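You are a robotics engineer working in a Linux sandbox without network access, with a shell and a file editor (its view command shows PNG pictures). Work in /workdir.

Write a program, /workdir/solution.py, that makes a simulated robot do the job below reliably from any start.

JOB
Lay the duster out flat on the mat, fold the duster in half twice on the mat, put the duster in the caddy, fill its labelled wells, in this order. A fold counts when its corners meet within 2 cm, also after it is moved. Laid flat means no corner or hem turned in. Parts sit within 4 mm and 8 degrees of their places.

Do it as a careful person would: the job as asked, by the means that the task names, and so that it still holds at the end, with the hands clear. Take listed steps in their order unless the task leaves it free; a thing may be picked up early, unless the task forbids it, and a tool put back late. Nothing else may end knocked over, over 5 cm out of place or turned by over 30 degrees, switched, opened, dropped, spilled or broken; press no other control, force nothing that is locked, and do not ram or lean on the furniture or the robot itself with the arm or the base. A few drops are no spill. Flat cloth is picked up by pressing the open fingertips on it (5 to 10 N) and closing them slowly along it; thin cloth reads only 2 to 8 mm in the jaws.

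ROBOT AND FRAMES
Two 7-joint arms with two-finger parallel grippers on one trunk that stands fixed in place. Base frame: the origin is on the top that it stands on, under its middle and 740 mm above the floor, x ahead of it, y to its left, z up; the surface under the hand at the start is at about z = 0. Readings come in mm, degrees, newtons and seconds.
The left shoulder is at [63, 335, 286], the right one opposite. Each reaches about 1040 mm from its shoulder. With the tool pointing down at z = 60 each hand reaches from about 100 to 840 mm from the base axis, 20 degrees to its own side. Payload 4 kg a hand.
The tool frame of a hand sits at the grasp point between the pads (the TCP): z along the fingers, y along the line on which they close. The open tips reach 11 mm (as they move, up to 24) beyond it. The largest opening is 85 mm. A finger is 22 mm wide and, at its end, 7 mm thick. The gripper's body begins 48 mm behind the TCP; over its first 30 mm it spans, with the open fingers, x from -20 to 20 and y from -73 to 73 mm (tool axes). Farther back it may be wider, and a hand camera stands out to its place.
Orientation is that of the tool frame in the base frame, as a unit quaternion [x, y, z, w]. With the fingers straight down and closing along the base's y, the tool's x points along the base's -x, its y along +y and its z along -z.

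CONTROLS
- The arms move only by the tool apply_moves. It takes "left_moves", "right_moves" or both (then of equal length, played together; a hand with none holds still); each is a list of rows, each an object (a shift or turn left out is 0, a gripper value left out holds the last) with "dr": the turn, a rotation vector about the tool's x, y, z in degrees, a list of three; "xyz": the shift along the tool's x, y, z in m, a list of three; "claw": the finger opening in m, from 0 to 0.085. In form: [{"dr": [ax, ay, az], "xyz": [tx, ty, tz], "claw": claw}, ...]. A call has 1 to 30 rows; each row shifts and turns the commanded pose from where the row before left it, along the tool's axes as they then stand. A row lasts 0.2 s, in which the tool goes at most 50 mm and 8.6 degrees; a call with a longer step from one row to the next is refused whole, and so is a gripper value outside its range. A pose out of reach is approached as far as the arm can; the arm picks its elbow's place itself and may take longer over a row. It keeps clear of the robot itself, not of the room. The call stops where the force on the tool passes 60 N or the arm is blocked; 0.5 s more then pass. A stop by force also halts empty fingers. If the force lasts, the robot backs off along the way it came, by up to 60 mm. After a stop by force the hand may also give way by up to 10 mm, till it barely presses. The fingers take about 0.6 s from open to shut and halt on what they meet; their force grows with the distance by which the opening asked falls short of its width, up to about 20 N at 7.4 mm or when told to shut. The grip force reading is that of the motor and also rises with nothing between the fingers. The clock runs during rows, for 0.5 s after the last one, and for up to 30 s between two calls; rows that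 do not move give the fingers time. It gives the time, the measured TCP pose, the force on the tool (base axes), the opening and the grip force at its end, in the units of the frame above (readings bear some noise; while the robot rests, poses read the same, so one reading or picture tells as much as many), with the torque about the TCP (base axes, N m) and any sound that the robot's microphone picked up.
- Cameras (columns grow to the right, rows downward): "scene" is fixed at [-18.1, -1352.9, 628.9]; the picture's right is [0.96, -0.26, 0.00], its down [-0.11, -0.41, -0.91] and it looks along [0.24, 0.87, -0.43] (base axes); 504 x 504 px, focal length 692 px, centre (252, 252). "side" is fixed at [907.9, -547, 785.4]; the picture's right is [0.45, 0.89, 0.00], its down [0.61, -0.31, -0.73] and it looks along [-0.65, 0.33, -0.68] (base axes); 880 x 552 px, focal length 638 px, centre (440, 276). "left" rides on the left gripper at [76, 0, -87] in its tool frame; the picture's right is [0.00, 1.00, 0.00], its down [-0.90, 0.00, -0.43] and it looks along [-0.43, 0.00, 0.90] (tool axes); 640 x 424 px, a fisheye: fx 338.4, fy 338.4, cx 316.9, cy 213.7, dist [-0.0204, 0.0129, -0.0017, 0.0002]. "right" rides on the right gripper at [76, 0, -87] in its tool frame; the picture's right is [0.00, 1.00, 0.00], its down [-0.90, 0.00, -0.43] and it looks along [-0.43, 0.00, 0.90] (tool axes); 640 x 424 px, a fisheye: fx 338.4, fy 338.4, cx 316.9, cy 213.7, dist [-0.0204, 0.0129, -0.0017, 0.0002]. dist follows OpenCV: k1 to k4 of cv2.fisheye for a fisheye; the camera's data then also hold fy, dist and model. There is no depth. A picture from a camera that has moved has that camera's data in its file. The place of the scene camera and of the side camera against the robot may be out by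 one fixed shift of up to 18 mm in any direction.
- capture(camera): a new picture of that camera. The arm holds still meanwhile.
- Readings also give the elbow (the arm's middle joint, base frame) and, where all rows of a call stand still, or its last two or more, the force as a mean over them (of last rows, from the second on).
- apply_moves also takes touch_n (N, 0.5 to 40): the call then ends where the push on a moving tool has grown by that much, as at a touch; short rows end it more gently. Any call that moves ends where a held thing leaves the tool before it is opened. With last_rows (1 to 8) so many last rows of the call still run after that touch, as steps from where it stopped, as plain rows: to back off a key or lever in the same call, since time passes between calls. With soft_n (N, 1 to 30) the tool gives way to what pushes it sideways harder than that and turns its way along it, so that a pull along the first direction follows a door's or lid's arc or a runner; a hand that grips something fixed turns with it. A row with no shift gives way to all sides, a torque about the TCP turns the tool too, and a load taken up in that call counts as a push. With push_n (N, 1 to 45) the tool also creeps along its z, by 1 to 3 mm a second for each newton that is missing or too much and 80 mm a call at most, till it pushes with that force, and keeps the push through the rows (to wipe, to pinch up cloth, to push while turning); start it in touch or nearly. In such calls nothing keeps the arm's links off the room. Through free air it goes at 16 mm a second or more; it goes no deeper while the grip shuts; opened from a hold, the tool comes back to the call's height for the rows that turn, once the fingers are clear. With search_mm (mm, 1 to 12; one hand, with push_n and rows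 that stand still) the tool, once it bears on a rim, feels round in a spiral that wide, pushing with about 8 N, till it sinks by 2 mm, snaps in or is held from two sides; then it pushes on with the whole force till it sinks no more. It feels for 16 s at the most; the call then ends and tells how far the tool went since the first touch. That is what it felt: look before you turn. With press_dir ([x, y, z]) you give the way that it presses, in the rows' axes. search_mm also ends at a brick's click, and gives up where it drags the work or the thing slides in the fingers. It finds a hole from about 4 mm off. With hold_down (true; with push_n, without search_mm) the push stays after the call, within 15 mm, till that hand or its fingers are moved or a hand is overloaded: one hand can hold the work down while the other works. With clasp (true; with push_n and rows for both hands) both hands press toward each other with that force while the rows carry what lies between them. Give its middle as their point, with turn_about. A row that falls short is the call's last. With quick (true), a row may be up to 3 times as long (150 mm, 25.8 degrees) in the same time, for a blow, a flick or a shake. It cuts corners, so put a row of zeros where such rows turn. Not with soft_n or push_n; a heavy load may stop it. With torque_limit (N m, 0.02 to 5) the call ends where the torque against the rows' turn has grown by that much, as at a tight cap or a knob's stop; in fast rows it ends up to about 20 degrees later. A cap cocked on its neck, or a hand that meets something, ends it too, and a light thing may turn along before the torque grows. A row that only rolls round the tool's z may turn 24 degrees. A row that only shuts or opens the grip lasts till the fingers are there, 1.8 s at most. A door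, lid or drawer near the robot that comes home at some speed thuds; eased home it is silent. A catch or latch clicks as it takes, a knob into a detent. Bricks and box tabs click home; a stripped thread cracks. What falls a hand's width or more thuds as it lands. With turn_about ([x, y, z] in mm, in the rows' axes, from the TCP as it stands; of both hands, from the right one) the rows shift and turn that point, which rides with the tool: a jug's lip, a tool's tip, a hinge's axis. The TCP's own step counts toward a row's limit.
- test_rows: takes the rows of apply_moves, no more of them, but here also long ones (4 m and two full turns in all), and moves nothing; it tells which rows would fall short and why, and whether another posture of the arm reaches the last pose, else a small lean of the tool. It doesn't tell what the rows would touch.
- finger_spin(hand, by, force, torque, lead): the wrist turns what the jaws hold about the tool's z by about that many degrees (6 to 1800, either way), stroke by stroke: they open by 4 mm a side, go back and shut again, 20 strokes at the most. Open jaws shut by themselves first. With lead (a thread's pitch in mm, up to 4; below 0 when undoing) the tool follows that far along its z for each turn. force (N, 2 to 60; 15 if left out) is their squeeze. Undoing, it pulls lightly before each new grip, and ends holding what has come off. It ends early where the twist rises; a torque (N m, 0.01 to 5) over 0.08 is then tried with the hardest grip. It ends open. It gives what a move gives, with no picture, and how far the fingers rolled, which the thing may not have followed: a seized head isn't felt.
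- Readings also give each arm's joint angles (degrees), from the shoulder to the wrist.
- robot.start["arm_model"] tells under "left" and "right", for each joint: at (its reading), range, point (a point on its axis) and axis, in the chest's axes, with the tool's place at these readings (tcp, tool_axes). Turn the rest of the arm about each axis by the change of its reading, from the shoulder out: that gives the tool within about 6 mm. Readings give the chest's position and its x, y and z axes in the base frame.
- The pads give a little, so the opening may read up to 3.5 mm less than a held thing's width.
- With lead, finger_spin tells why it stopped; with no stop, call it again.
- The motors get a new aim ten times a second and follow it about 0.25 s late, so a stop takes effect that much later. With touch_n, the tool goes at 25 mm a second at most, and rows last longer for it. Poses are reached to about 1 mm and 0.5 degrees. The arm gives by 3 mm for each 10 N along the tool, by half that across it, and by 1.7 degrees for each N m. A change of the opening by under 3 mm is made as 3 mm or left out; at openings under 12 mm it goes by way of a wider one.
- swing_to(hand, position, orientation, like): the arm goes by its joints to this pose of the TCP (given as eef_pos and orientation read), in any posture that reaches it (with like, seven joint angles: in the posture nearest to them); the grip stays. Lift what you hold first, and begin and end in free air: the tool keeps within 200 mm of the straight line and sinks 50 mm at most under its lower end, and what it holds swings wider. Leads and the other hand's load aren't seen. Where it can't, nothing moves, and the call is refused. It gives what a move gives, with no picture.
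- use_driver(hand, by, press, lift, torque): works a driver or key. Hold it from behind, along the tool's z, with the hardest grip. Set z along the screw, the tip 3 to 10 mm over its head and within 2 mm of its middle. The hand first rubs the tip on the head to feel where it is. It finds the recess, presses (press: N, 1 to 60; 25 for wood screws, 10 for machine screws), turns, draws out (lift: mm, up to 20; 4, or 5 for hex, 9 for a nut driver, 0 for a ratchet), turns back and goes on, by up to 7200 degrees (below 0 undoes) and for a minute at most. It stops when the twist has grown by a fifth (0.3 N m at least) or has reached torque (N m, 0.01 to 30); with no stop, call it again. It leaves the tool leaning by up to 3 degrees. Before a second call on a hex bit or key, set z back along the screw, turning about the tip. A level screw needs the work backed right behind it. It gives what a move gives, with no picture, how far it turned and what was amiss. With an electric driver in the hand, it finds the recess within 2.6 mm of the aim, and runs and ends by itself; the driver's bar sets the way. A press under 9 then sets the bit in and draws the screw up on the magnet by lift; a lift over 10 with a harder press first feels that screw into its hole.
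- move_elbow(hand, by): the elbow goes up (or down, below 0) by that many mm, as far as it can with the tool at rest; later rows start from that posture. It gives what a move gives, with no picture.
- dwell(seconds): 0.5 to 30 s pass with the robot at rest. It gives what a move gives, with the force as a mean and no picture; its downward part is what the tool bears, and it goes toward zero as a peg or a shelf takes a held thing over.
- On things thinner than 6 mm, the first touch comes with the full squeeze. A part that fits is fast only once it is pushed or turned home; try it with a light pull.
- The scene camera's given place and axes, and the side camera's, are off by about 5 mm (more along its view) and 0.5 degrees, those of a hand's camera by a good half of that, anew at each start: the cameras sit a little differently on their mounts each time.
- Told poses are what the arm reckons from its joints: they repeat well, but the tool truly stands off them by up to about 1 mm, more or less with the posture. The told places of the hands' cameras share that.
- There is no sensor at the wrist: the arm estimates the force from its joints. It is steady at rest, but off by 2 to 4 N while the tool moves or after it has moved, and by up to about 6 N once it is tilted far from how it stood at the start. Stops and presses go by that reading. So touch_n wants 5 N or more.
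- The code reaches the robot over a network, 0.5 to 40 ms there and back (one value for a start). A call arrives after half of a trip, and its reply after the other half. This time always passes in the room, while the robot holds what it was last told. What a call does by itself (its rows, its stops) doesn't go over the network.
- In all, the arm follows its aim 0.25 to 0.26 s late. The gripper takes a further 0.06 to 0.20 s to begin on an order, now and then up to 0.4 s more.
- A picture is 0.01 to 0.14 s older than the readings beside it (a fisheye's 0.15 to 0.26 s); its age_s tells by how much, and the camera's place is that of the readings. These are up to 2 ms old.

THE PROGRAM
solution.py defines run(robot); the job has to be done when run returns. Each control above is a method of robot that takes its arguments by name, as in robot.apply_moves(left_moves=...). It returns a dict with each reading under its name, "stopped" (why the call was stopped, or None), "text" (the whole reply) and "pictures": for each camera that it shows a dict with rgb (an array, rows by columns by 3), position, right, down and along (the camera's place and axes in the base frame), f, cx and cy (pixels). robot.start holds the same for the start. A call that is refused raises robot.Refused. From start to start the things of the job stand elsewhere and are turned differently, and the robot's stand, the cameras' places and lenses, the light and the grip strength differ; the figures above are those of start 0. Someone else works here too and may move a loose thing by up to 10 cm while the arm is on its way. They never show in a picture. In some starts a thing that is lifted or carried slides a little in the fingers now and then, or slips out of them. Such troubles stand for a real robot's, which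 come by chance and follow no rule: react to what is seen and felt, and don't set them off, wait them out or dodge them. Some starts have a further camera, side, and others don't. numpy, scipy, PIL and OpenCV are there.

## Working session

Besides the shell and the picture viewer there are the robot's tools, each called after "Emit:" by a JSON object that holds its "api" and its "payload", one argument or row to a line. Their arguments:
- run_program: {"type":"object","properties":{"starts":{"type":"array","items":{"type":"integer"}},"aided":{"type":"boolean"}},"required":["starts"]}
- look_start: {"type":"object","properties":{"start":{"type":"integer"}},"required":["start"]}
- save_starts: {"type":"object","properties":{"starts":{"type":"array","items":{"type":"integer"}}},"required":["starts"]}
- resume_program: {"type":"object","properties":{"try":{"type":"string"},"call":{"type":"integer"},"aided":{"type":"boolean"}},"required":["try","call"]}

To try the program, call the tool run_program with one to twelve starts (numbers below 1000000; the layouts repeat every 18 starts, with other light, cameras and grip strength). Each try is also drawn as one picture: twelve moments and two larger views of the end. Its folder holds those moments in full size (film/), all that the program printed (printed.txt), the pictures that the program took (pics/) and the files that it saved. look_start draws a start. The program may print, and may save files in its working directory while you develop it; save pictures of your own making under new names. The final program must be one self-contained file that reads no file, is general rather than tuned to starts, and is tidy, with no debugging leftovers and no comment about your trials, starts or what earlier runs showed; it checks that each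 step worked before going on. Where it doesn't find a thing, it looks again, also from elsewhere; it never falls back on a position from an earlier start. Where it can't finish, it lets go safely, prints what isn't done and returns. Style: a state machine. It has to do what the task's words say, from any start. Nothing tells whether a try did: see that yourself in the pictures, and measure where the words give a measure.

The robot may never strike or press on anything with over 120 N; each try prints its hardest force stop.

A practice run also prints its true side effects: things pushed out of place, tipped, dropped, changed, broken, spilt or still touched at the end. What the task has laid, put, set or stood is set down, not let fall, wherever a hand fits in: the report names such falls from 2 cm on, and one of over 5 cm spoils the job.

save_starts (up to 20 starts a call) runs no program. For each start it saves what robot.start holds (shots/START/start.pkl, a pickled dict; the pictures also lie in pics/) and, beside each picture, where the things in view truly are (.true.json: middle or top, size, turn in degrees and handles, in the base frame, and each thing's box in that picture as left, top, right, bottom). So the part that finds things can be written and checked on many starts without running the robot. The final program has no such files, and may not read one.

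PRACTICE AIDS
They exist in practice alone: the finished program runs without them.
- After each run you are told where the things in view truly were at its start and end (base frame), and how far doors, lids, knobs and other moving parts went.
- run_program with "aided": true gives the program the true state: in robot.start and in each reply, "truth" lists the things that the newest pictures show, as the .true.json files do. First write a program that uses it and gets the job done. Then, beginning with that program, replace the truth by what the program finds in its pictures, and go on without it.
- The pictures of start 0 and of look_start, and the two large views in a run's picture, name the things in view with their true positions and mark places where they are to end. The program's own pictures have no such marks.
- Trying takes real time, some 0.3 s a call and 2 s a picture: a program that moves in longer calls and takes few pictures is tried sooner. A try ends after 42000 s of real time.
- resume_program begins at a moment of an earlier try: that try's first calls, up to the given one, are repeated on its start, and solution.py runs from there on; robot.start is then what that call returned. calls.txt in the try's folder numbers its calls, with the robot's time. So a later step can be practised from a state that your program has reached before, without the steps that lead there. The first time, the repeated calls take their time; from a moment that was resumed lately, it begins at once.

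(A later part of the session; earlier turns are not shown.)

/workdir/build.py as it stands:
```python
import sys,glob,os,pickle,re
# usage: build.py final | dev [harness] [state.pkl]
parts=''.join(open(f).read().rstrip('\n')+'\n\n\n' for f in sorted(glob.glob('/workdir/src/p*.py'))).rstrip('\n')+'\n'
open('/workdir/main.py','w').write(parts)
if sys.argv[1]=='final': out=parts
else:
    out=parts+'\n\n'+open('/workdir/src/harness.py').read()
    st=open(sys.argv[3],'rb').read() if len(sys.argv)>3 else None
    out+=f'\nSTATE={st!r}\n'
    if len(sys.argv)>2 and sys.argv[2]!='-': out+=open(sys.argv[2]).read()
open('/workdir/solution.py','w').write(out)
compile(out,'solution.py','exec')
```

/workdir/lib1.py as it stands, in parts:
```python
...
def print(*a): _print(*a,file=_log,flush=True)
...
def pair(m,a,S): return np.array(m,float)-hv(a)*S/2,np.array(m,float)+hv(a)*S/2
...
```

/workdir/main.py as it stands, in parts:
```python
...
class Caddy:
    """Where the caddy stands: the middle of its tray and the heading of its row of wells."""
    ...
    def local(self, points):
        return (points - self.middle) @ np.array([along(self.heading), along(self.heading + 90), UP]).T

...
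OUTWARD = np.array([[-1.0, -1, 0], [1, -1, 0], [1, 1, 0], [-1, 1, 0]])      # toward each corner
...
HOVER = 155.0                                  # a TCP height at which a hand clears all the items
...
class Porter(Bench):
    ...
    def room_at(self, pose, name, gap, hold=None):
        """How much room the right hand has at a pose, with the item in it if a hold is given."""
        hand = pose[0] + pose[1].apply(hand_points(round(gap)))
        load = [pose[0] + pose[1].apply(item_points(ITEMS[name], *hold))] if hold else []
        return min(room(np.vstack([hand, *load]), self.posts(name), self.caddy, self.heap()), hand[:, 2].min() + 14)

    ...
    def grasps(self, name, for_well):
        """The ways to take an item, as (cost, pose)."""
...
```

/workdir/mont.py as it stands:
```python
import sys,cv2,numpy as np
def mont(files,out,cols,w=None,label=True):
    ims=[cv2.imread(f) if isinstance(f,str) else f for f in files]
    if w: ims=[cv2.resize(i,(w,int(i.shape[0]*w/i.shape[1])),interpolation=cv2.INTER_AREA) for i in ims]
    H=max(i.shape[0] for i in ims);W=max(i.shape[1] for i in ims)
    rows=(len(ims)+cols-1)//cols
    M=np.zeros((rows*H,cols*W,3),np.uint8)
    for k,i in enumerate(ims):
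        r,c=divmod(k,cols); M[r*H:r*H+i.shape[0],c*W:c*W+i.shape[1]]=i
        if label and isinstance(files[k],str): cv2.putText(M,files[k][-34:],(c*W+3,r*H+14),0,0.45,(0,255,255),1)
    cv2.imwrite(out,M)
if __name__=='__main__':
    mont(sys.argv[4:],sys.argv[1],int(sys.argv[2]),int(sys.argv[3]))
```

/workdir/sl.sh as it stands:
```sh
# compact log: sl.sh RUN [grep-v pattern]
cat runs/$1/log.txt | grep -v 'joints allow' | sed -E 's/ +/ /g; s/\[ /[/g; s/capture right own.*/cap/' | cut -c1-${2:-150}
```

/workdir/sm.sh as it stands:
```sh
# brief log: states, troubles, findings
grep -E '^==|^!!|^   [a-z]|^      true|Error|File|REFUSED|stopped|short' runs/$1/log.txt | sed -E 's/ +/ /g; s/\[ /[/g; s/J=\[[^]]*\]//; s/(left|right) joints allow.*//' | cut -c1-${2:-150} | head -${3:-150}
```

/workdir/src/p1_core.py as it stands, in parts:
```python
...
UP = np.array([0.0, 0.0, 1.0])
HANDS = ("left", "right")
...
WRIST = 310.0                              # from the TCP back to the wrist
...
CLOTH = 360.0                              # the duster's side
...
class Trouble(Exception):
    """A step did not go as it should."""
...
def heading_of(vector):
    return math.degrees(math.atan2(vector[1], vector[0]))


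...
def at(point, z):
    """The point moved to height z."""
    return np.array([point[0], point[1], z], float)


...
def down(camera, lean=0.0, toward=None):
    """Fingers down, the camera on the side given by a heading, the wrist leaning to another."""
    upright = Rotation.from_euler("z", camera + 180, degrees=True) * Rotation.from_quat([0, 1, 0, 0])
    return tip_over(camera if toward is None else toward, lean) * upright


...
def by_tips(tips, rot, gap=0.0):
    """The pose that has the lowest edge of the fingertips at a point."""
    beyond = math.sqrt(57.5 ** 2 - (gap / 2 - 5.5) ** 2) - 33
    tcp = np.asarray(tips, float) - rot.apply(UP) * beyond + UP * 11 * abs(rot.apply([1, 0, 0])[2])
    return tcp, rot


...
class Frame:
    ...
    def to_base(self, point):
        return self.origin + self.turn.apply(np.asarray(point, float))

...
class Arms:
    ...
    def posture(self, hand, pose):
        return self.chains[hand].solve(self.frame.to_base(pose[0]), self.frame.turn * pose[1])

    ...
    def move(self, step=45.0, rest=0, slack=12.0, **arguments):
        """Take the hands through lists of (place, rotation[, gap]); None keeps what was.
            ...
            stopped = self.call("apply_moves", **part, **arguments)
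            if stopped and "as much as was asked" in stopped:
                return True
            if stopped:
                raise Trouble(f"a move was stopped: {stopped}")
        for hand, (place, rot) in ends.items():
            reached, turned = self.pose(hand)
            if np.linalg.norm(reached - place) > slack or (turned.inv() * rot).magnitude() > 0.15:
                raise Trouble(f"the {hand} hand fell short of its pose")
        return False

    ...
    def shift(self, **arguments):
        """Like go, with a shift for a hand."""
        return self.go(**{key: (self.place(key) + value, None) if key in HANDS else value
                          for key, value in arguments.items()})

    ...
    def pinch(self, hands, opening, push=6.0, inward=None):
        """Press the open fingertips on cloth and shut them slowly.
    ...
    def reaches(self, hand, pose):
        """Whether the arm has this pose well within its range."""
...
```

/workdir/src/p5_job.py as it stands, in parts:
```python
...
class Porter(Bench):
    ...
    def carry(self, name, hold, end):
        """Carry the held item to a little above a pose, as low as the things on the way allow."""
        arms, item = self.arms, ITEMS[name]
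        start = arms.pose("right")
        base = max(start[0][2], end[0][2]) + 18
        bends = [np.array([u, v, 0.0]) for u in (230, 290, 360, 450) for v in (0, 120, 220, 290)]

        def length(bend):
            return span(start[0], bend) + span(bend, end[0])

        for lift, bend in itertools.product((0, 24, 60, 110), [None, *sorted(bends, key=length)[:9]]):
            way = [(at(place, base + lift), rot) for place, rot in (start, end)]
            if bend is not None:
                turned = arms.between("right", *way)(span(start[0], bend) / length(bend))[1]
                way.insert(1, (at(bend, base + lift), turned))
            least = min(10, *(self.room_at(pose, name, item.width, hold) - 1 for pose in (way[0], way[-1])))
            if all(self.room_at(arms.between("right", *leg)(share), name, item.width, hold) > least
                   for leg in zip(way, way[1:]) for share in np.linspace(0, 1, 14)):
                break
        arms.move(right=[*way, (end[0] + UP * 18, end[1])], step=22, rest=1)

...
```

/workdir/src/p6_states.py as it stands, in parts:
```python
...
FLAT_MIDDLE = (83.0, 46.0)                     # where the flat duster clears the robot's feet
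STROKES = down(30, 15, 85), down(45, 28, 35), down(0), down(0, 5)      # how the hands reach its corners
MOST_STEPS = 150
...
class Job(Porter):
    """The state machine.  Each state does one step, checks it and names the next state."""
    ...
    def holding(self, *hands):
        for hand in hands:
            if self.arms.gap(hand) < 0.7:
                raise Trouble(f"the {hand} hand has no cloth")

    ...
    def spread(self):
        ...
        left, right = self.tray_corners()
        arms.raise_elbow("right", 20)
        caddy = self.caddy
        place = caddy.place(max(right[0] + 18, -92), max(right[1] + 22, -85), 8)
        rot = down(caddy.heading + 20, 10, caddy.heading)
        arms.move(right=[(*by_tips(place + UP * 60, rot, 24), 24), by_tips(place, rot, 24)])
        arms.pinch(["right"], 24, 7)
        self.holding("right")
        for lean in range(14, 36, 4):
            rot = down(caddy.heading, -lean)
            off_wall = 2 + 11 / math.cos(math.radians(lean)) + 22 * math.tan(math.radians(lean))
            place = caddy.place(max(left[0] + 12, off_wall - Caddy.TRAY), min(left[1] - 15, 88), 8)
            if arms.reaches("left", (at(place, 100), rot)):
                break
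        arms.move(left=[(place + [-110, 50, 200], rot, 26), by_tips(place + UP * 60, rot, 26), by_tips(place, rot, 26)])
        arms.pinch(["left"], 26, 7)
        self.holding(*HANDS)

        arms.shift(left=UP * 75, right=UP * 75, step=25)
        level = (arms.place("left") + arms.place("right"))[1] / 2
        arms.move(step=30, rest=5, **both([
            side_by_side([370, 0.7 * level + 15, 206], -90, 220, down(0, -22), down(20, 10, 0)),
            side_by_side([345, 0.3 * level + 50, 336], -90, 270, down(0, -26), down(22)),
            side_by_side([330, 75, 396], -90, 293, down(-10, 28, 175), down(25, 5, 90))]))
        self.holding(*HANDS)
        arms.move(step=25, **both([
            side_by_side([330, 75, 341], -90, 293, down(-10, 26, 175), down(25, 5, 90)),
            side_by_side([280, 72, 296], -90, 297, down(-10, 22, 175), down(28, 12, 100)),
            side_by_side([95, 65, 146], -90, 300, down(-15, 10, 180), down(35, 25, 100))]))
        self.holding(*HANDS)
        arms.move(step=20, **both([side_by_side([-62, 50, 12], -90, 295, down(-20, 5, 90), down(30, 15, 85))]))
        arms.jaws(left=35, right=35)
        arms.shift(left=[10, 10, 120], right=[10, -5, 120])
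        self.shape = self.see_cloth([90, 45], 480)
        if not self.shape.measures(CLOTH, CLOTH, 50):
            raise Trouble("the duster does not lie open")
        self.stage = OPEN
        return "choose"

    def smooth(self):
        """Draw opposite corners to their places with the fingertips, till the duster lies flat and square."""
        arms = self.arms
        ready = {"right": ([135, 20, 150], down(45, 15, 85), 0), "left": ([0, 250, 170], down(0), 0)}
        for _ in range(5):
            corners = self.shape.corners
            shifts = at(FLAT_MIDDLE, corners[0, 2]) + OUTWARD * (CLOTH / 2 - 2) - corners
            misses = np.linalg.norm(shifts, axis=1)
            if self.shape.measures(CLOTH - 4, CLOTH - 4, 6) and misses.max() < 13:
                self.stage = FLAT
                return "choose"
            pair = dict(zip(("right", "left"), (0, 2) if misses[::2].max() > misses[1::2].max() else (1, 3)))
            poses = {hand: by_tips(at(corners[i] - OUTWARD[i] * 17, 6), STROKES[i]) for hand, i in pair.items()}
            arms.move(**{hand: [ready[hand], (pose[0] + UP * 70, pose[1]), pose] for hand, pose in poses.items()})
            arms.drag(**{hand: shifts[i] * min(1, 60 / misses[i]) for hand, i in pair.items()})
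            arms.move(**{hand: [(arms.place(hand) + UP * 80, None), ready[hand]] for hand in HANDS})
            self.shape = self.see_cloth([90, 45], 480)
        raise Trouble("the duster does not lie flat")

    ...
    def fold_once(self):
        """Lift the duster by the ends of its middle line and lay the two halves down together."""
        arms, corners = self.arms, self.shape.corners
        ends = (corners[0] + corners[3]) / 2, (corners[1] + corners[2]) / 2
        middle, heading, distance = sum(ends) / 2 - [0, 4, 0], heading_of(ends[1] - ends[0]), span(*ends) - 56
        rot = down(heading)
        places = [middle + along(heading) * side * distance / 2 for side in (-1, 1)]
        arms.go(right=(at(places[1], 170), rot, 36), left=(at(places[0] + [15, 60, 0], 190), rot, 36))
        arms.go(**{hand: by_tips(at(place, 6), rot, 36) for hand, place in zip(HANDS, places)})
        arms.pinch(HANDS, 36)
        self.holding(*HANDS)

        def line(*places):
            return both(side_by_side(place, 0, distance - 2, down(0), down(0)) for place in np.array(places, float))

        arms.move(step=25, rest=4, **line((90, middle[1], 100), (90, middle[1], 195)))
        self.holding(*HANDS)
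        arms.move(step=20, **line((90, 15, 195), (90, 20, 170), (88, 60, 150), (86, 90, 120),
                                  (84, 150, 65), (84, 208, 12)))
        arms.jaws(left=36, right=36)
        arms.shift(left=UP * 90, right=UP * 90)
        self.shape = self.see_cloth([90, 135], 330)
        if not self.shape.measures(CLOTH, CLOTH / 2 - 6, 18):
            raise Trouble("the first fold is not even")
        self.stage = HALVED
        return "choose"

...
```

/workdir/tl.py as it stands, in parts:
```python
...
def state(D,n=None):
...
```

View /workdir/a.png

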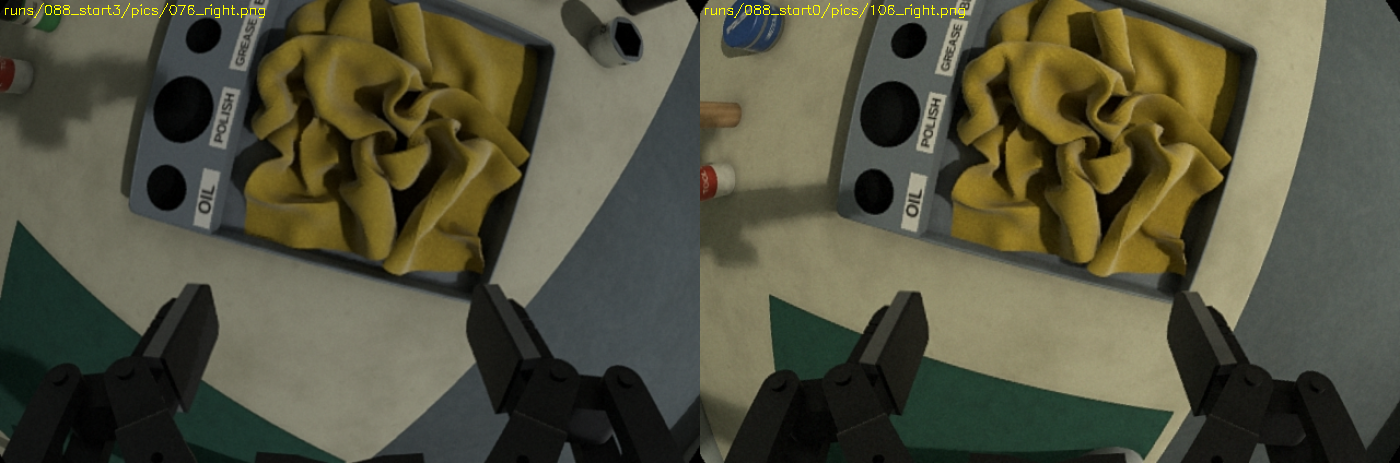

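```bash
cd /workdir; sh sl.sh 088_start0 150 | sed -n '/== park after call 64/,/== spread/p'; python - <<'E'
from tl import *
s=state('runs/088_start0',64); print(s.caddy.middle,s.caddy.heading,s.places)
E
```

```text
== park after call 64 rt=103 cpu=11
#65 t=116.0 ap r [329.8 -126. 155.8] F=[1.6 -2.8 0.6] gap=85.2 J=[-12 17 18 124 -4 60 7] 
#66 cap
 true round brush [420.7 314.7 53. ] tilt 0
 standing 35 [286.4 -141.9 0. ] 0 0.79
#67 t=117.1 ap r [284.7 -140.7 153.8] F=[0.4 -0.9 1.7] gap=55.2 J=[-11 12 18 132 -3 56 5] 
#68 t=121.3 ap r [285.2 -142.1 62.9] F=[-0.6 -0.5 0.3] gap=55.2 J=[-14 28 16 138 -11 35 14] 
#69 t=122.1 ap r [285.4 -140.7 61.7] F=[-0.6 0.4 1. ] gap=55.2 J=[-14 28 16 138 -11 35 14] 
#70 t=123.2 ap r [285.4 -140.6 61.7] F=[-0.7 0.6 1.1] gap=35.5 J=[-14 28 16 138 -11 35 14] 
#71 cap
 held 35 [20.4 0. 60.2] was [20.7 0. 58.1] tilt -2.7
#72 t=129.9 ap r [349.8 313.6 81.4] F=[-1.8 0.7 -0.7] gap=35.2 J=[7 42 -28 102 56 31 112] 
 own [[389, -170, 12], [590, -162, 5], [590, 0, 5], [365, 33, 5]] D 298/298 open 0.34 top 55.0
#73 cap
 true caddy [478. -17. 13.] tilt 0
 true tool oil dropper [361.3 327.4 54. ] tilt 0
 held 35 [-1.9 0. 73.6] was [20.7 0. 58.1] tilt 24.6
#74 t=132.0 ap r [352.4 318.1 88.3] F=[-0.3 -1.4 4.9] gap=35.2 J=[1 56 -42 72 34 69 141] 
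#75 cap
 true tool oil dropper [355.7 321.7 56. ] tilt 24
 held 35 [9.8 0. 78.2] was [-1.9 0. 73.6] tilt -21.7
#76 t=133.9 ap r [339.1 303.7 87. ] F=[0.9 0.6 -2. ] gap=35.2 J=[4 42 -34 101 52 37 116] 
#77 cap
 true tool oil dropper [350. 316.1 59. ] tilt 3
 held 35 [9.2 0. 82. ] was [9.8 0. 78.2] tilt -2.2
#78 t=136.0 ap r [339.8 303.5 82.4] F=[-0.6 1.8 0.4] gap=35.2 J=[4 42 -32 102 54 35 115] stopped in row 3 (right hand): the force on the tool changed 
#79 t=137.1 ap r [339.8 303.5 82.3] F=[-0.5 2.1 -0.2] gap=53.5 J=[4 42 -32 102 54 35 115] 
#80 t=138.3 ap r [340.3 303.8 155.3] F=[0. -0.4 0. ] gap=53.5 J=[0 37 -40 98 45 44 124] 
== spread after call 80 rt=130 cpu=12
[476.04 -58.36   0.  ] 2.4276644286574385 {'polish': (array([517.93, 290.49,   0.1 ]), array([0., 0., 1.])), 'grease': (array([591.33, 265.43,   0.  ]), array([0., 0., 1.])), 'brush': (array([422.17, 314.46,   0.4 ]), array([0., 0., 1.])), 'oil': (array([ 285.67, -141.74,    0.  ]), array([0., 0., 1.]))}
```

```bash
cd /workdir; python - <<'E'
p='src/p5_job.py'; s=open(p).read()
s=s.replace('''        for lift, bend in itertools.product((0, 24, 60, 110), [None, *sorted(bends, key=length)[:9]]):''','''        heights = (0, 24), (0, 10), (24, 10), (60, 10), (110, 10)
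        for (lift, margin), bend in itertools.product(heights, [None, *sorted(bends, key=length)[:9]]):''')
s=s.replace("least = min(10, *(self.room_at","least = min(margin, *(self.room_at")
open(p,'w').write(s)
p='src/p1_core.py'; s=open(p).read()
s=s.replace('''raise Trouble(f"the {hand} hand fell short of its pose")''','''raise Trouble("a move fell short of its pose")''')
open(p,'w').write(s)
p='src/p6_states.py'; s=open(p).read()
s=s.replace("STROKES = down(30, 15, 85),","STROKES = down(5, 16, 85),")
s=s.replace("poses = {hand: by_tips(at(corners[i] - OUTWARD[i] * 17, 6), STROKES[i]) for hand, i in pair.items()}","poses = {hand: by_tips(at(corners[i] - OUTWARD[i] * [24, 15, 0], 6), STROKES[i]) for hand, i in pair.items()}")
a=s.index('        for lean in range(14, 36, 4):'); b=s.index('        level = (arms.place("left")')
s=s[:a]+'''        reach = CLOTH - 24 - (caddy.local(place)[1] - right[1])
        for lean in range(14, 36, 4):
            rot = down(caddy.heading, -lean)
            off_wall = 2 + 11 / math.cos(math.radians(lean)) + 22 * math.tan(math.radians(lean))
            place = caddy.place(max(left[0] + 12, off_wall - Caddy.TRAY), min(left[1] - 22, 80), 8)
            if arms.reaches("left", (at(place, 100), rot)):
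                break
        reach -= left[1] - caddy.local(place)[1] + 4
        arms.move(left=[(place + [-110, 50, 200], rot, 38), by_tips(place + UP * 60, rot, 38), by_tips(place, rot, 38)])
        arms.pinch(["left"], 38, 7)
        self.holding(*HANDS)

        arms.shift(left=UP * 75, right=UP * 75, step=25)
'''+s[b:]
s=s.replace("-90, 270, down(0, -26)","-90, reach - 25, down(0, -26)").replace("-90, 293,","-90, reach - 4,").replace("-90, 297,","-90, reach,").replace("-90, 300,","-90, reach + 3,").replace("-90, 295,","-90, reach,")
open(p,'w').write(s)
E
python build.py dev
```

```text
(no output)
```

Emit:
{"api": "run_program", "payload": {
  "starts": [1,3],
  "aided": true
}}

```text
start 1: the program ran to its end; ended at 313 s after 179 calls; force stops 0; side effects: none; picture: runs/089_start1/film.png
truly, at the start (base frame, mm): duster middle [382.0, -490.0, 17.0], its own corners [[236.0, -496.0, 12.0], [374.0, -643.0, 5.0], [495.0, -536.0, 5.0], [372.0, -345.0, 5.0]], 35% lying open; mat top [110.0, -103.0, 2.0], turned 45.0 degrees; caddy top [380.0, -489.0, 4.0], turned 42.0 degrees; caddy middle [409.0, -463.0, 13.0], turned -48.0 degrees; tool oil dropper middle [330.0, -268.0, 54.0], turned 175.0 degrees; polish tin middle [479.0, -222.0, 23.0], turned -167.0 degrees; grease stick middle [225.0, -404.0, 40.0], turned 19.0 degrees; round brush middle [272.0, -333.0, 53.0], turned -34.0 degrees; spark plug socket middle [641.0, -623.0, 32.0], turned -66.0 degrees; deep twenty-four socket middle [585.0, -682.0, 33.0], turned -57.0 degrees; drive adaptor middle [705.0, -565.0, 20.0], turned -58.0 degrees; short thirty-two socket middle [524.0, -744.0, 19.0], turned 151.0 degrees; tall socket extension middle [639.0, -740.0,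 63.0], turned -75.0 degrees; deep twenty-seven socket middle [699.0, -679.0, 33.0], turned -60.0 degrees; short twenty-four socket middle [756.0, -619.0, 19.0], turned 175.0 degrees; deep eighteen socket middle [576.0, -797.0, 33.0], turned 165.0 degrees
truly, at the end (base frame, mm): duster middle [382.0, -490.0, 17.0], its own corners [[236.0, -496.0, 12.0], [374.0, -643.0, 5.0], [495.0, -536.0, 5.0], [372.0, -345.0, 5.0]], 35% lying open; mat top [110.0, -103.0, 2.0], turned 45.0 degrees; caddy top [380.0, -489.0, 4.0], turned 42.0 degrees; caddy middle [409.0, -463.0, 13.0], turned -48.0 degrees; tool oil dropper middle [697.0, -248.0, 54.0], turned 160.0 degrees; polish tin middle [713.0, -332.0, 23.0], turned -161.0 degrees; grease stick middle [252.0, -394.0, 15.0], turned -83.0 degrees; round brush middle [646.0, -197.0, 53.0], turned -49.0 degrees; spark plug socket middle [641.0, -623.0, 32.0], turned -66.0 degrees; deep twenty-four socket middle [585.0, -682.0, 33.0], turned -57.0 degrees
park: a move was stopped: stopped in row 11 (right hand): the held thing left the tool; the commanded pose is now the measured one
park: a move was stopped: stopped in row 9 (right hand): the held thing left the tool; the commanded pose is now the measured one
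park: the grease cannot be reached
park: the grease cannot be reached
park: the grease cannot be reached
park: the grease cannot be reached
park: the grease cannot be reached
park: the grease cannot be reached
park: the grease cannot be reached
park: the grease cannot be reached
park: the grease cannot be reached
park: the grease cannot be reached
park: the grease cannot be reached
park: the grease cannot be reached
park: the grease cannot be reached

start 3: the program ran to its end; ended at 208 s after 104 calls; force stops 0; side effects: none; picture: runs/089_start3/film.png
truly, at the start (base frame, mm): duster middle [456.0, -515.0, 17.0], its own corners [[326.0, -582.0, 12.0], [513.0, -657.0, 5.0], [578.0, -510.0, 5.0], [387.0, -387.0, 5.0]], 35% lying open; mat top [110.0, -103.0, 2.0], turned 45.0 degrees; caddy top [454.0, -515.0, 4.0], turned 67.0 degrees; caddy middle [469.0, -479.0, 13.0], turned -23.0 degrees; tool oil dropper middle [194.0, -448.0, 54.0], turned -1.0 degrees; polish tin middle [360.0, -206.0, 24.0], turned 28.0 degrees; grease stick middle [229.0, -393.0, 40.0], turned -55.0 degrees; round brush middle [353.0, -292.0, 53.0], turned -21.0 degrees; spark plug socket middle [641.0, -623.0, 32.0], turned -66.0 degrees; deep twenty-four socket middle [585.0, -682.0, 33.0], turned -57.0 degrees; drive adaptor middle [705.0, -565.0, 20.0], turned -58.0 degrees; short thirty-two socket middle [524.0, -744.0, 19.0], turned 151.0 degrees; tall socket extension middle [639.0, -740.0, 63.0], turned -75.0 degrees; deep twenty-seven socket middle [699.0, -679.0, 33.0], turned -60.0 degrees; deep eighteen socket middle [576.0, -797.0, 33.0], turned 165.0 degrees
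truly, at the end (base frame, mm): duster middle [264.0, -77.0, 5.0], its own corners [[71.0, 6.0, 6.0], [322.0, -252.0, 5.0], [350.0, -263.0, 1.0], [81.0, -22.0, 3.0]], 53% lying open; mat top [110.0, -103.0, 2.0], turned 45.0 degrees; caddy top [454.0, -516.0, 4.0], turned 67.0 degrees; caddy middle [469.0, -480.0, 13.0], turned -23.0 degrees; tool oil dropper middle [596.0, -147.0, 54.0], turned 23.0 degrees; polish tin middle [720.0, -329.0, 23.0], turned 28.0 degrees; grease stick middle [645.0, -197.0, 40.0], turned 31.0 degrees; round brush middle [697.0, -248.0, 53.0], turned -21.0 degrees
fold_once: the first fold is not even
```

```bash
cd /workdir; sh sl.sh 089_start3 150 | sed -n '/== spread/,$p' | grep -v true | sed -E 's/ J=\[[^]]*\]//'; sh sm.sh 089_start1 | grep -v -E 'standing|lying' | head -50; python mont.py a.png 3 520 $(ls runs/089_start3/pics/*right.png | tail -6)
```

```text
== spread after call 63 rt=109 cpu=9
#64 t=110.8 ap r [458.1 -62.6 200.1] F=[-0.6 -1.3 0.4] gap=85.3 
#65 cap
 cloth_tip [400.4 -4.9 8. ]
 cloth_tip [493.1 -188.2 8. ]
#66 t=112.8 sw r [458.1 -62.4 200.1] F=[-0.4 -1.4 0.7] gap=85.3 
#67 t=114.5 ap r [500.9 -154.4 33.5] F=[0.6 1.6 0.5] gap=24.3 
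 own [[494, -185, 9], [677, -107, 5], [619, 43, 5], [397, -5, 5]] D 298/298 open 0.35 top 55.0
#68 t=117.7 ap r [502.1 -154.2 30.7] F=[2.3 0.9 5.9] gap=2.4 
 own [[482, -177, 5], [677, -107, 5], [619, 43, 5], [397, -5, 5]] D 299/299 open 0.34 top 57.0
#69 t=121.6 ap l [419.2 -22.4 32.8] F=[-0.4 0.4 -0.2] gap=37.5 
 own [[482, -177, 5], [677, -107, 5], [619, 43, 5], [396, -4, 5]] D 300/300 open 0.34 top 57.0
#70 t=129.6 ap l [421.2 -22.8 29.9] F=[-0.3 0.8 7.1] gap=4.3 
 own [[482, -177, 5], [677, -107, 5], [619, 43, 5], [405, -13, 5]] D 288/288 open 0.34 top 57.0
#71 t=130.9 ap l [419.3 -22.5 98.4] F=[1.6 0. 0. ] gap=2.4 
#71 t=130.9 ap r [500.6 -153.9 102.2] F=[1.3 2.7 -1.1] gap=2.4 
 own [[483, -177, 69], [677, -107, 5], [619, 43, 5], [405, -19, 60]] D 286/291 open 0.35 top 90.0
#72 t=135.6 ap l [317.1 212.2 422.2] F=[0.9 0.4 -1.2] gap=1.9 
#72 t=135.6 ap r [328.7 -63.9 420.2] F=[1.6 -0.6 -1.4] gap=2.4 
 own [[305, -72, 390], [360, -91, 97], [379, 256, 94], [303, 226, 387]] D 348/448 open 0.17 top 413.0
#73 t=139.4 ap l [88.8 206.2 170.6] F=[1.1 0.2 -0.7] gap=1.9 
#73 t=139.4 ap r [90.9 -67.3 169.5] F=[1.8 2.2 2.6] gap=2.4 
 own [[72, -93, 140], [314, -102, 1], [343, 254, 1], [69, 226, 143]] D 440/462 open 0.73 top 166.0
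#74 t=142.1 ap l [-63.3 190.4 37.8] F=[0.9 1.1 0.6] gap=2.4 
#74 t=142.1 ap r [-63.1 -86.9 37.1] F=[2.1 3. 0.1] gap=2.4 
 own [[-79, -115, 3], [245, -107, 3], [245, 252, 1], [-87, 210, 13]] D 489/489 open 0.93 top 35.0
#75 t=143.5 ap l [-63.3 190.4 37.7] F=[0.7 1.3 -0.5] gap=35.1 
#75 t=143.5 ap r [-63. -86.8 38.2] F=[2.1 2.9 -0.8] gap=35.1 
 own [[-100, -114, 4], [245, -107, 3], [245, 252, 2], [-94, 216, 4]] D 502/502 open 0.96 top 28.0
#76 t=144.6 ap l [-53. 200.6 156.8] F=[0.6 0.8 -1.2] gap=35.1 
#76 t=144.6 ap r [-52.5 -91.7 157.5] F=[2.1 1. -1.3] gap=35.1 
 own [[-100, -114, 4], [245, -107, 3], [245, 252, 2], [-101, 238, 3]] D 502/502 open 0.98 top 16.0
#77 t=147.4 ap l [-71.2 268.9 299.8] F=[0.1 -0.4 -1.3] gap=85.3 
#77 t=147.4 ap r [88.9 -11.1 378.6] F=[2.1 -1.7 0.4] gap=85.3 
#78 cap
 cloth [[-97, -111], [248, -107], [247, 250], [-97, 237]] sides [344.6 356.5 344.2 348. ] area 0.933 blunt [15.6 17. 15.6 12.7]
== smooth after call 78 rt=284 cpu=9
#79 t=151.1 ap l [220.9 232.9 28.9] F=[-0.8 0.4 -1.7] gap=0.0 
#79 t=151.1 ap r [-74.7 -91.9 29.8] F=[1.9 2.2 0.8] gap=0.0 
 own [[-104, -110, 7], [245, -107, 3], [247, 251, 1], [-101, 238, 3]] D 503/503 open 0.98 top 13.0
#80 t=153.5 ap l [235.6 208.5 27.1] F=[-0.5 1.3 4.8] gap=0.0 
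#80 t=153.5 ap r [-72.1 -113.4 28.2] F=[0.6 5.2 -0.4] gap=0.0 
 own [[-103, -129, 6], [256, -115, 1], [262, 226, 5], [-93, 228, 3]] D 509/509 open 0.98 top 16.0
#81 t=155.9 ap l [-2.8 248.1 167.2] F=[0.8 0.6 -0.3] gap=0.0 
#81 t=155.9 ap r [133.3 19. 148.8] F=[0.9 0.1 -0.4] gap=0.0 
 own [[-103, -128, 6], [256, -115, 1], [262, 226, 1], [-93, 228, 3]] D 508/508 open 0.97 top 16.0
#82 t=158.1 ap l [-70.5 268.9 300.2] F=[0.4 0.8 -1. ] gap=84.8 
#82 t=158.1 ap r [87.7 -12. 378.5] F=[-0.3 0.1 -2.1] gap=85.3 
#83 cap
 cloth [[-101, -128], [256, -115], [262, 224], [-89, 225]] sides [357.2 339.3 351. 353.5] area 0.939 blunt [14.1 15.6 14.1 15.6]
#84 t=161.6 ap l [-63.1 208.5 30.4] F=[0.1 -0.3 -0.3] gap=0.0 
#84 t=161.6 ap r [238.2 -96.1 31.2] F=[1.1 2.5 1.4] gap=0.0 
#85 t=163.6 ap l [-68.3 207.6 28. ] F=[1.1 0.9 4.4] gap=0.0 
#85 t=163.6 ap r [242.1 -114.3 29.9] F=[1.8 4.9 -0.3] gap=0.0 
 own [[-103, -128, 6], [256, -120, 1], [260, 229, 1], [-98, 226, 6]] D 509/509 open 0.99 top 12.0
#86 t=165.6 ap l [-2.5 249.5 168.6] F=[-0.1 -0.4 -1.4] gap=0.0 
#86 t=165.6 ap r [132.4 18.6 150. ] F=[0.9 0.9 -0.1] gap=0.0 
 own [[-103, -128, 6], [256, -120, 1], [260, 230, 1], [-98, 226, 3]] D 509/509 open 0.99 top 12.0
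#87 t=167.7 ap l [-72.2 267.9 299.8] F=[1.2 0.4 -1.3] gap=85.3 
#87 t=167.7 ap r [89.2 -12.4 378.1] F=[0.1 -1.1 0.2] gap=84.8 
#88 cap
 cloth [[-100, -128], [256, -119], [261, 228], [-93, 224]] sides [356. 347. 353.5 351.5] area 0.95 blunt [14.1 17. 17. 15.6]
#89 t=171.3 ap l [-69.1 207.1 30.5] F=[0.6 0.1 -0.5] gap=0.0 
#89 t=171.3 ap r [238.5 -100.3 32.2] F=[2.1 2.8 -0.6] gap=0.0 
 own [[-103, -128, 6], [256, -120, 1], [260, 230, 1], [-98, 226, 4]] D 509/509 open 0.99 top 12.0
#90 t=173.2 ap l [-69.8 207.3 27.7] F=[1.3 0. 6.8] gap=0.0 
#90 t=173.2 ap r [242. -114.1 28.6] F=[3.2 4.5 -0.4] gap=0.0 
 own [[-101, -132, 7], [260, -134, 2], [262, 226, 1], [-100, 226, 5]] D 510/510 open 1.0 top 7.0
#91 t=175.2 ap l [-2.7 249.3 167.4] F=[-0.1 0.3 -1.6] gap=0.0 
#91 t=175.2 ap r [132.7 17.6 149.7] F=[2.1 -0.2 -1.2] gap=0.0 
 own [[-101, -132, 7], [258, -131, 1], [260, 226, 1], [-100, 223, 3]] D 509/509 open 1.0 top 8.0
#92 t=177.3 ap l [-71.8 267.4 299.7] F=[1.4 0.8 -2.2] gap=85.3 
#92 t=177.3 ap r [88.8 -12.9 378.1] F=[1.1 -0.2 -2.1] gap=84.8 
#93 cap
 cloth [[-99, -133], [257, -130], [261, 225], [-95, 221]] sides [356.1 354.4 355.5 353.7] area 0.962 blunt [12.7 17. 18.4 12.7]
== fold_once after call 93 rt=335 cpu=9
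#94 t=180.4 ap l [-54.9 97.8 190.2] F=[0.8 -0.6 1. ] gap=36.5 
#94 t=180.4 ap r [229.9 41.1 169.4] F=[0.4 2. 0.8] gap=36.5 
#95 t=181.7 ap l [-70.7 39.3 29.3] F=[0.9 1.3 -0.4] gap=36.5 
#95 t=181.7 ap r [229.2 41.3 29.1] F=[0.5 -0.5 1.5] gap=36.5 
#96 t=191.3 ap l [-69.3 39.2 27.9] F=[1.8 -0.1 6.1] gap=4.9 
#96 t=191.3 ap r [229. 41.1 27.4] F=[0.9 -0.5 5.6] gap=2.7 
 own [[-104, -118, 6], [257, -117, 1], [260, 214, 1], [-103, 204, 3]] D 492/493 open 0.93 top 17.0
#97 t=194.2 ap l [-59.9 40.2 216.5] F=[-0.1 -0.8 -1.2] gap=1.9 
#97 t=194.2 ap r [237. 39.5 218.5] F=[1.3 1.1 -1.2] gap=1.6 
 own [[-100, 54, 41], [257, 22, 31], [286, 26, 35], [-71, 52, 19]] D 388/388 open 0.14 top 204.0
#98 t=198.6 ap l [-67.9 206.5 37. ] F=[-0.5 -0.8 1.3] gap=1.9 
#98 t=198.6 ap r [232.1 206.8 36.4] F=[1.8 -1.6 2.3] gap=1.6 
 own [[-105, 51, 6], [255, 45, 5], [283, 57, 1], [-78, 37, 3]] D 388/388 open 0.52 top 26.0
#99 t=199.9 ap l [-68.1 206.3 36.5] F=[-0.4 -0.1 -0.9] gap=35.9 
#99 t=199.9 ap r [232.1 206.7 36.6] F=[1.8 -1.4 1.4] gap=35.6 
 own [[-105, 49, 6], [255, 45, 5], [283, 57, 1], [-78, 37, 3]] D 388/388 open 0.53 top 24.0
#100 t=201.0 ap l [-67.9 206.2 126.2] F=[-0.1 -0.1 -1.8] gap=35.9 
#100 t=201.0 ap r [231.9 206. 126.7] F=[0.6 0.2 -2. ] gap=35.6 
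 own [[-105, 49, 6], [255, 45, 5], [283, 57, 1], [-78, 37, 3]] D 388/388 open 0.53 top 25.0
#101 t=204.2 ap l [-70.9 268.8 299.9] F=[1.3 -0.1 -0.5] gap=85.3 
#101 t=204.2 ap r [87.7 79.3 228.1] F=[0.8 0.8 0. ] gap=84.8 
#102 cap
#103 t=206.0 sw l [-71. 268.7 299.8] F=[1.1 0.1 -0.4] gap=85.3 
#104 t=208.2 sw r [88.3 79.3 228.1] F=[-0.6 -0.1 0.8] gap=84.8 
 cloth [[-102, 51], [284, 59], [273, 222], [-87, 211]] sides [386.9 162.8 359.9 160.9] area 0.501 blunt [12.7 16.2 17. 28.3]
!! TROUBLE the first fold is not even
== recover after call 104 rt=426 cpu=9
== end rt=426
== survey after call 0 rt=0 cpu=0
 true caddy [466. -43.1 13. ] tilt 0
 true tool oil dropper [272.2 38.9 54. ] tilt 0
 true polish tin [345.1 176.8 23. ] tilt 0
 true grease stick [294.2 -131.5 40. ] tilt 0
 true round brush [277.2 -48.1 53. ] tilt 0
 calibrate (array([0.7, -0.7, -5.2, -0.2, -0.1, 0.4]), 0.19816906168618945)
 find_mat (array([107.1, -102.7, 0. ]), np.float64(-45.167981972163886))
== park after call 11 rt=20 cpu=4
 held 52 [0.2 0. 46.6] was [-0.2 -0. 46.2] tilt -0.6
#19 t=33.5 ap r [543. 246. 70.] F=[0.4 0.1 2.4] gap=0.0  stopped in row 11 (right hand): the held thing left the tool; the commanded pose is now the m
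 > 
!! TROUBLE a move was stopped: stopped in row 11 (right hand): the held thing left the tool; the commanded pose is now the measured one
== recover after call 19 rt=33 cpu=5
 true polish tin [516.9 236.9 23. ] tilt 0
== park after call 27 rt=46 cpu=7
 held 52 [0.2 0. 45.7] was [0.2 -0. 46.1] tilt -0.6
 true polish tin [588.3 264.5 41. ] tilt 0
 held 52 [0.2 0. 46.1] was [0.2 -0. 46.1] tilt -0.6
== park after call 39 rt=63 cpu=8
 true polish tin [588.3 264.5 23. ] tilt 0
 held 35 [-0.3 0. 63.7] was [-0.3 0. 62.2] tilt 0.0
 true tool oil dropper [516.9 311.8 73. ] tilt 1
 held 35 [-0.3 0. 63.7] was [-0.3 0. 62.2] tilt 0.0
== park after call 51 rt=80 cpu=9
 true tool oil dropper [517.6 312.5 54. ] tilt 0
 held 26 [11.4 0. 66.7] was [11.4 -0. 65.2] tilt 0.6
 true round brush [444.8 313.2 71. ] tilt 0
 held 26 [11.4 0. 66.7] was [11.4 -0. 65.2] tilt 0.6
== park after call 63 rt=100 cpu=10
 true round brush [445.5 312.5 53. ] tilt 0
 held 30 [19.4 0. 49.9] was [18.7 -0. 50.6] tilt -0.6
#71 t=117.3 ap r [290.2 6.6 73.7] F=[-1.4 -2.8 2.1] gap=0.0  stopped in row 9 (right hand): the held thing left the tool; the commanded pose is now th
 > 
!! TROUBLE a move was stopped: stopped in row 9 (right hand): the held thing left the tool; the commanded pose is now the measured one
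== recover after call 71 rt=112 cpu=10
 true grease stick [306.2 -105.4 15. ] tilt 89
== park after call 79 rt=126 cpu=13
!! TROUBLE the grease cannot be reached
== recover after call 79 rt=126 cpu=13
== park after call 88 rt=141 cpu=16
!! TROUBLE the grease cannot be reached
== recover after call 88 rt=141 cpu=16
== park after call 96 rt=154 cpu=18
!! TROUBLE the grease cannot be reached
== recover after call 96 rt=154 cpu=18
== park after call 104 rt=168 cpu=21
!! TROUBLE the grease cannot be reached
== recover after call 104 rt=168 cpu=21
== park after call 112 rt=182 cpu=23
```

View /workdir/a.png

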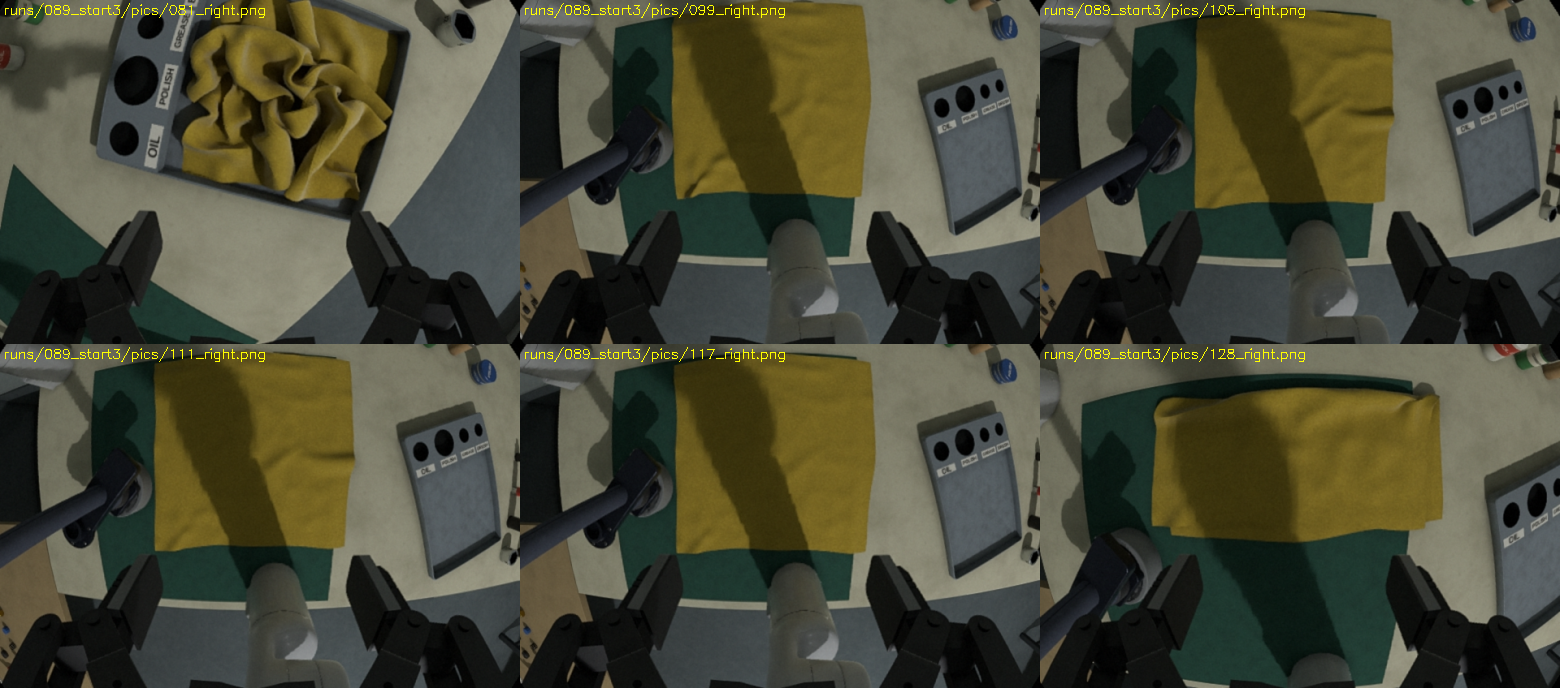

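```bash
cd /workdir; sed -i 's/sum(ends) \/ 2 - \[0, 4, 0\], heading/sum(ends) \/ 2, heading/' src/p6_states.py; python build.py dev; cat >> tl.py <<'E'
def job_of(D,n=None):
    s=state(D,n)
    class R: start=dict(s.model); Refused=Exception
    R.start.update({'right_eef_pos':s.frame.to_base([400,150,300]),'right_orientation':[0,1,0,0]})
    j=Job(R); j.arms.frame=s.frame
    for k,v in s.__dict__.items():
        if k not in('frame','model','view'): setattr(j,k,v)
    return j
E
cat > t21.py <<'E'
from tl import *
j=job_of('runs/089_start1',79); print(j.places['grease'],heading_of(j.places['grease'][1]),j.caddy.middle,j.caddy.heading)
for c,p in j.grasps('grease',False):
    a,m=j.arms.posture('right',p); w=np.linalg.norm(j.arms.frame.to_base(p[0]-p[1].apply(UP)*WRIST)-j.arms.chains['right'].points[1])
    print(round(c,1),p[0],'room',round(j.room_at(p,'grease',50)),j.arms.reaches('right',p),j.arms.reaches('right',(at(p[0],HOVER),p[1])),np.round(a),round(m),round(w))
E
python t21.py
```

```text
(array([308.37, -87.88,  15.  ]), array([0.97, 0.26, 0.  ])) 14.87003311766868 [463.23 -82.07   0.  ] -2.9626300268035295
10.4 [340.52 -79.34  30.13] room -19 False False [ -5.  26.  -1. 145. -18. -38. -10.] 268 123
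16.4 [340.52 -79.34  30.13] room -19 False False [ -5.  26.  -1. 145. -18. -38. 170.] 269 123
8.8 [342.92 -78.7   29.82] room -18 False False [-11.  28.  -1. 145. -15. -23.  -5.] 169 164
14.8 [342.92 -78.7   29.82] room -18 False False [-11.  28.  -1. 145. -15. -23. 175.] 170 164
7.2 [345.12 -78.12  29.01] room -18 False True [-13.  29.   2. 145.  -9.  -8.  -7.] 74 207
13.2 [345.12 -78.12  29.01] room -18 False False [-13.  29.   2. 145.  -9.  -8. 173.] 74 207
5.6 [347.03 -77.61  27.71] room -17 False True [-18.  30.  -0. 143.   0.   7. -13.] 0 250
11.6 [347.03 -77.61  27.71] room -17 False False [-18.  30.  -0. 143.   0.   7. 167.] 0 250
4.0 [348.93 -77.11  29.01] room -19 True True [-20.  32.  -0. 135.  -4.  20.  -7.] 0 292
10.0 [348.93 -77.11  29.01] room -19 False False [-20.  32.  -0. 135.  -4.  20. 173.] 0 292
2.4 [351.14 -76.52  29.82] room -21 True True [-21.  36.  -0. 128.  -4.  33.  -5.] 0 335
8.4 [351.14 -76.52  29.82] room -21 False False [-21.  36.  -0. 128.  -4.  33. 175.] 0 335
0.8 [353.54 -75.88  30.13] room -24 True True [-22.  40.  -0. 120.  -5.  44.  -4.] 0 375
6.8 [353.54 -75.88  30.13] room -24 False False [-22.  40.  -1. 120.  -4.  44. 175.] 2 375
0.8 [356.05 -75.22  29.94] room -26 True True [-23.  45.  -0. 112.  -5.  54.  -4.] 0 415
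6.8 [356.05 -75.22  29.94] room -26 False False [-24.  45.  -1. 112.  -4.  54. 175.] 3 415
2.4 [358.57 -74.55  29.23] room -36 True True [-24.  51.  -0. 105.  -5.  64.  -3.] 0 452
8.4 [358.57 -74.55  29.23] room -28 False False [-24.  51.  -1. 105.  -4.  64. 175.] 4 452
```

```bash
cd /workdir; sh sl.sh 089_start1 150 | sed -n '/== recover after call 71/,/== park/p' | grep -v ' ap '; ls runs/089_start1/pics | grep right.png | sed -n '20,30p' | tr '\n' ' '; python - <<'E'
from tl import *
fs=sorted(glob.glob('runs/089_start1/pics/*_right.png'))
mont(fs[-3:],'a.png',3,600)
E
```

```text
== recover after call 71 rt=112 cpu=10
#75 cap
 true grease stick [306.2 -105.4 15. ] tilt 89
#77 cap
#79 cap
 standing 52 [588.8 265.8 0. ] 0 0.53
 lying 52 [577.6 237.4 26. ] 59 0.64
 standing 30 [335.2 -99.9 0. ] 0 0.29
 lying 30 [308.4 -87.9 15. ] 15 0.44
 standing 26 [446.8 314.1 0. ] 0 0.64
 lying 26 [449.4 285.9 13. ] 95 0.44
 standing 35 [519. 315.8 0. ] 0 0.38
 lying 35 [500.9 272.5 17.5] 64 0.31
== park after call 79 rt=126 cpu=13
073_right.png 076_right.png 082_right.png 088_right.png 094_right.png 097_right.png 099_right.png 104_right.png 106_right.png 110_right.png 115_right.png 
```

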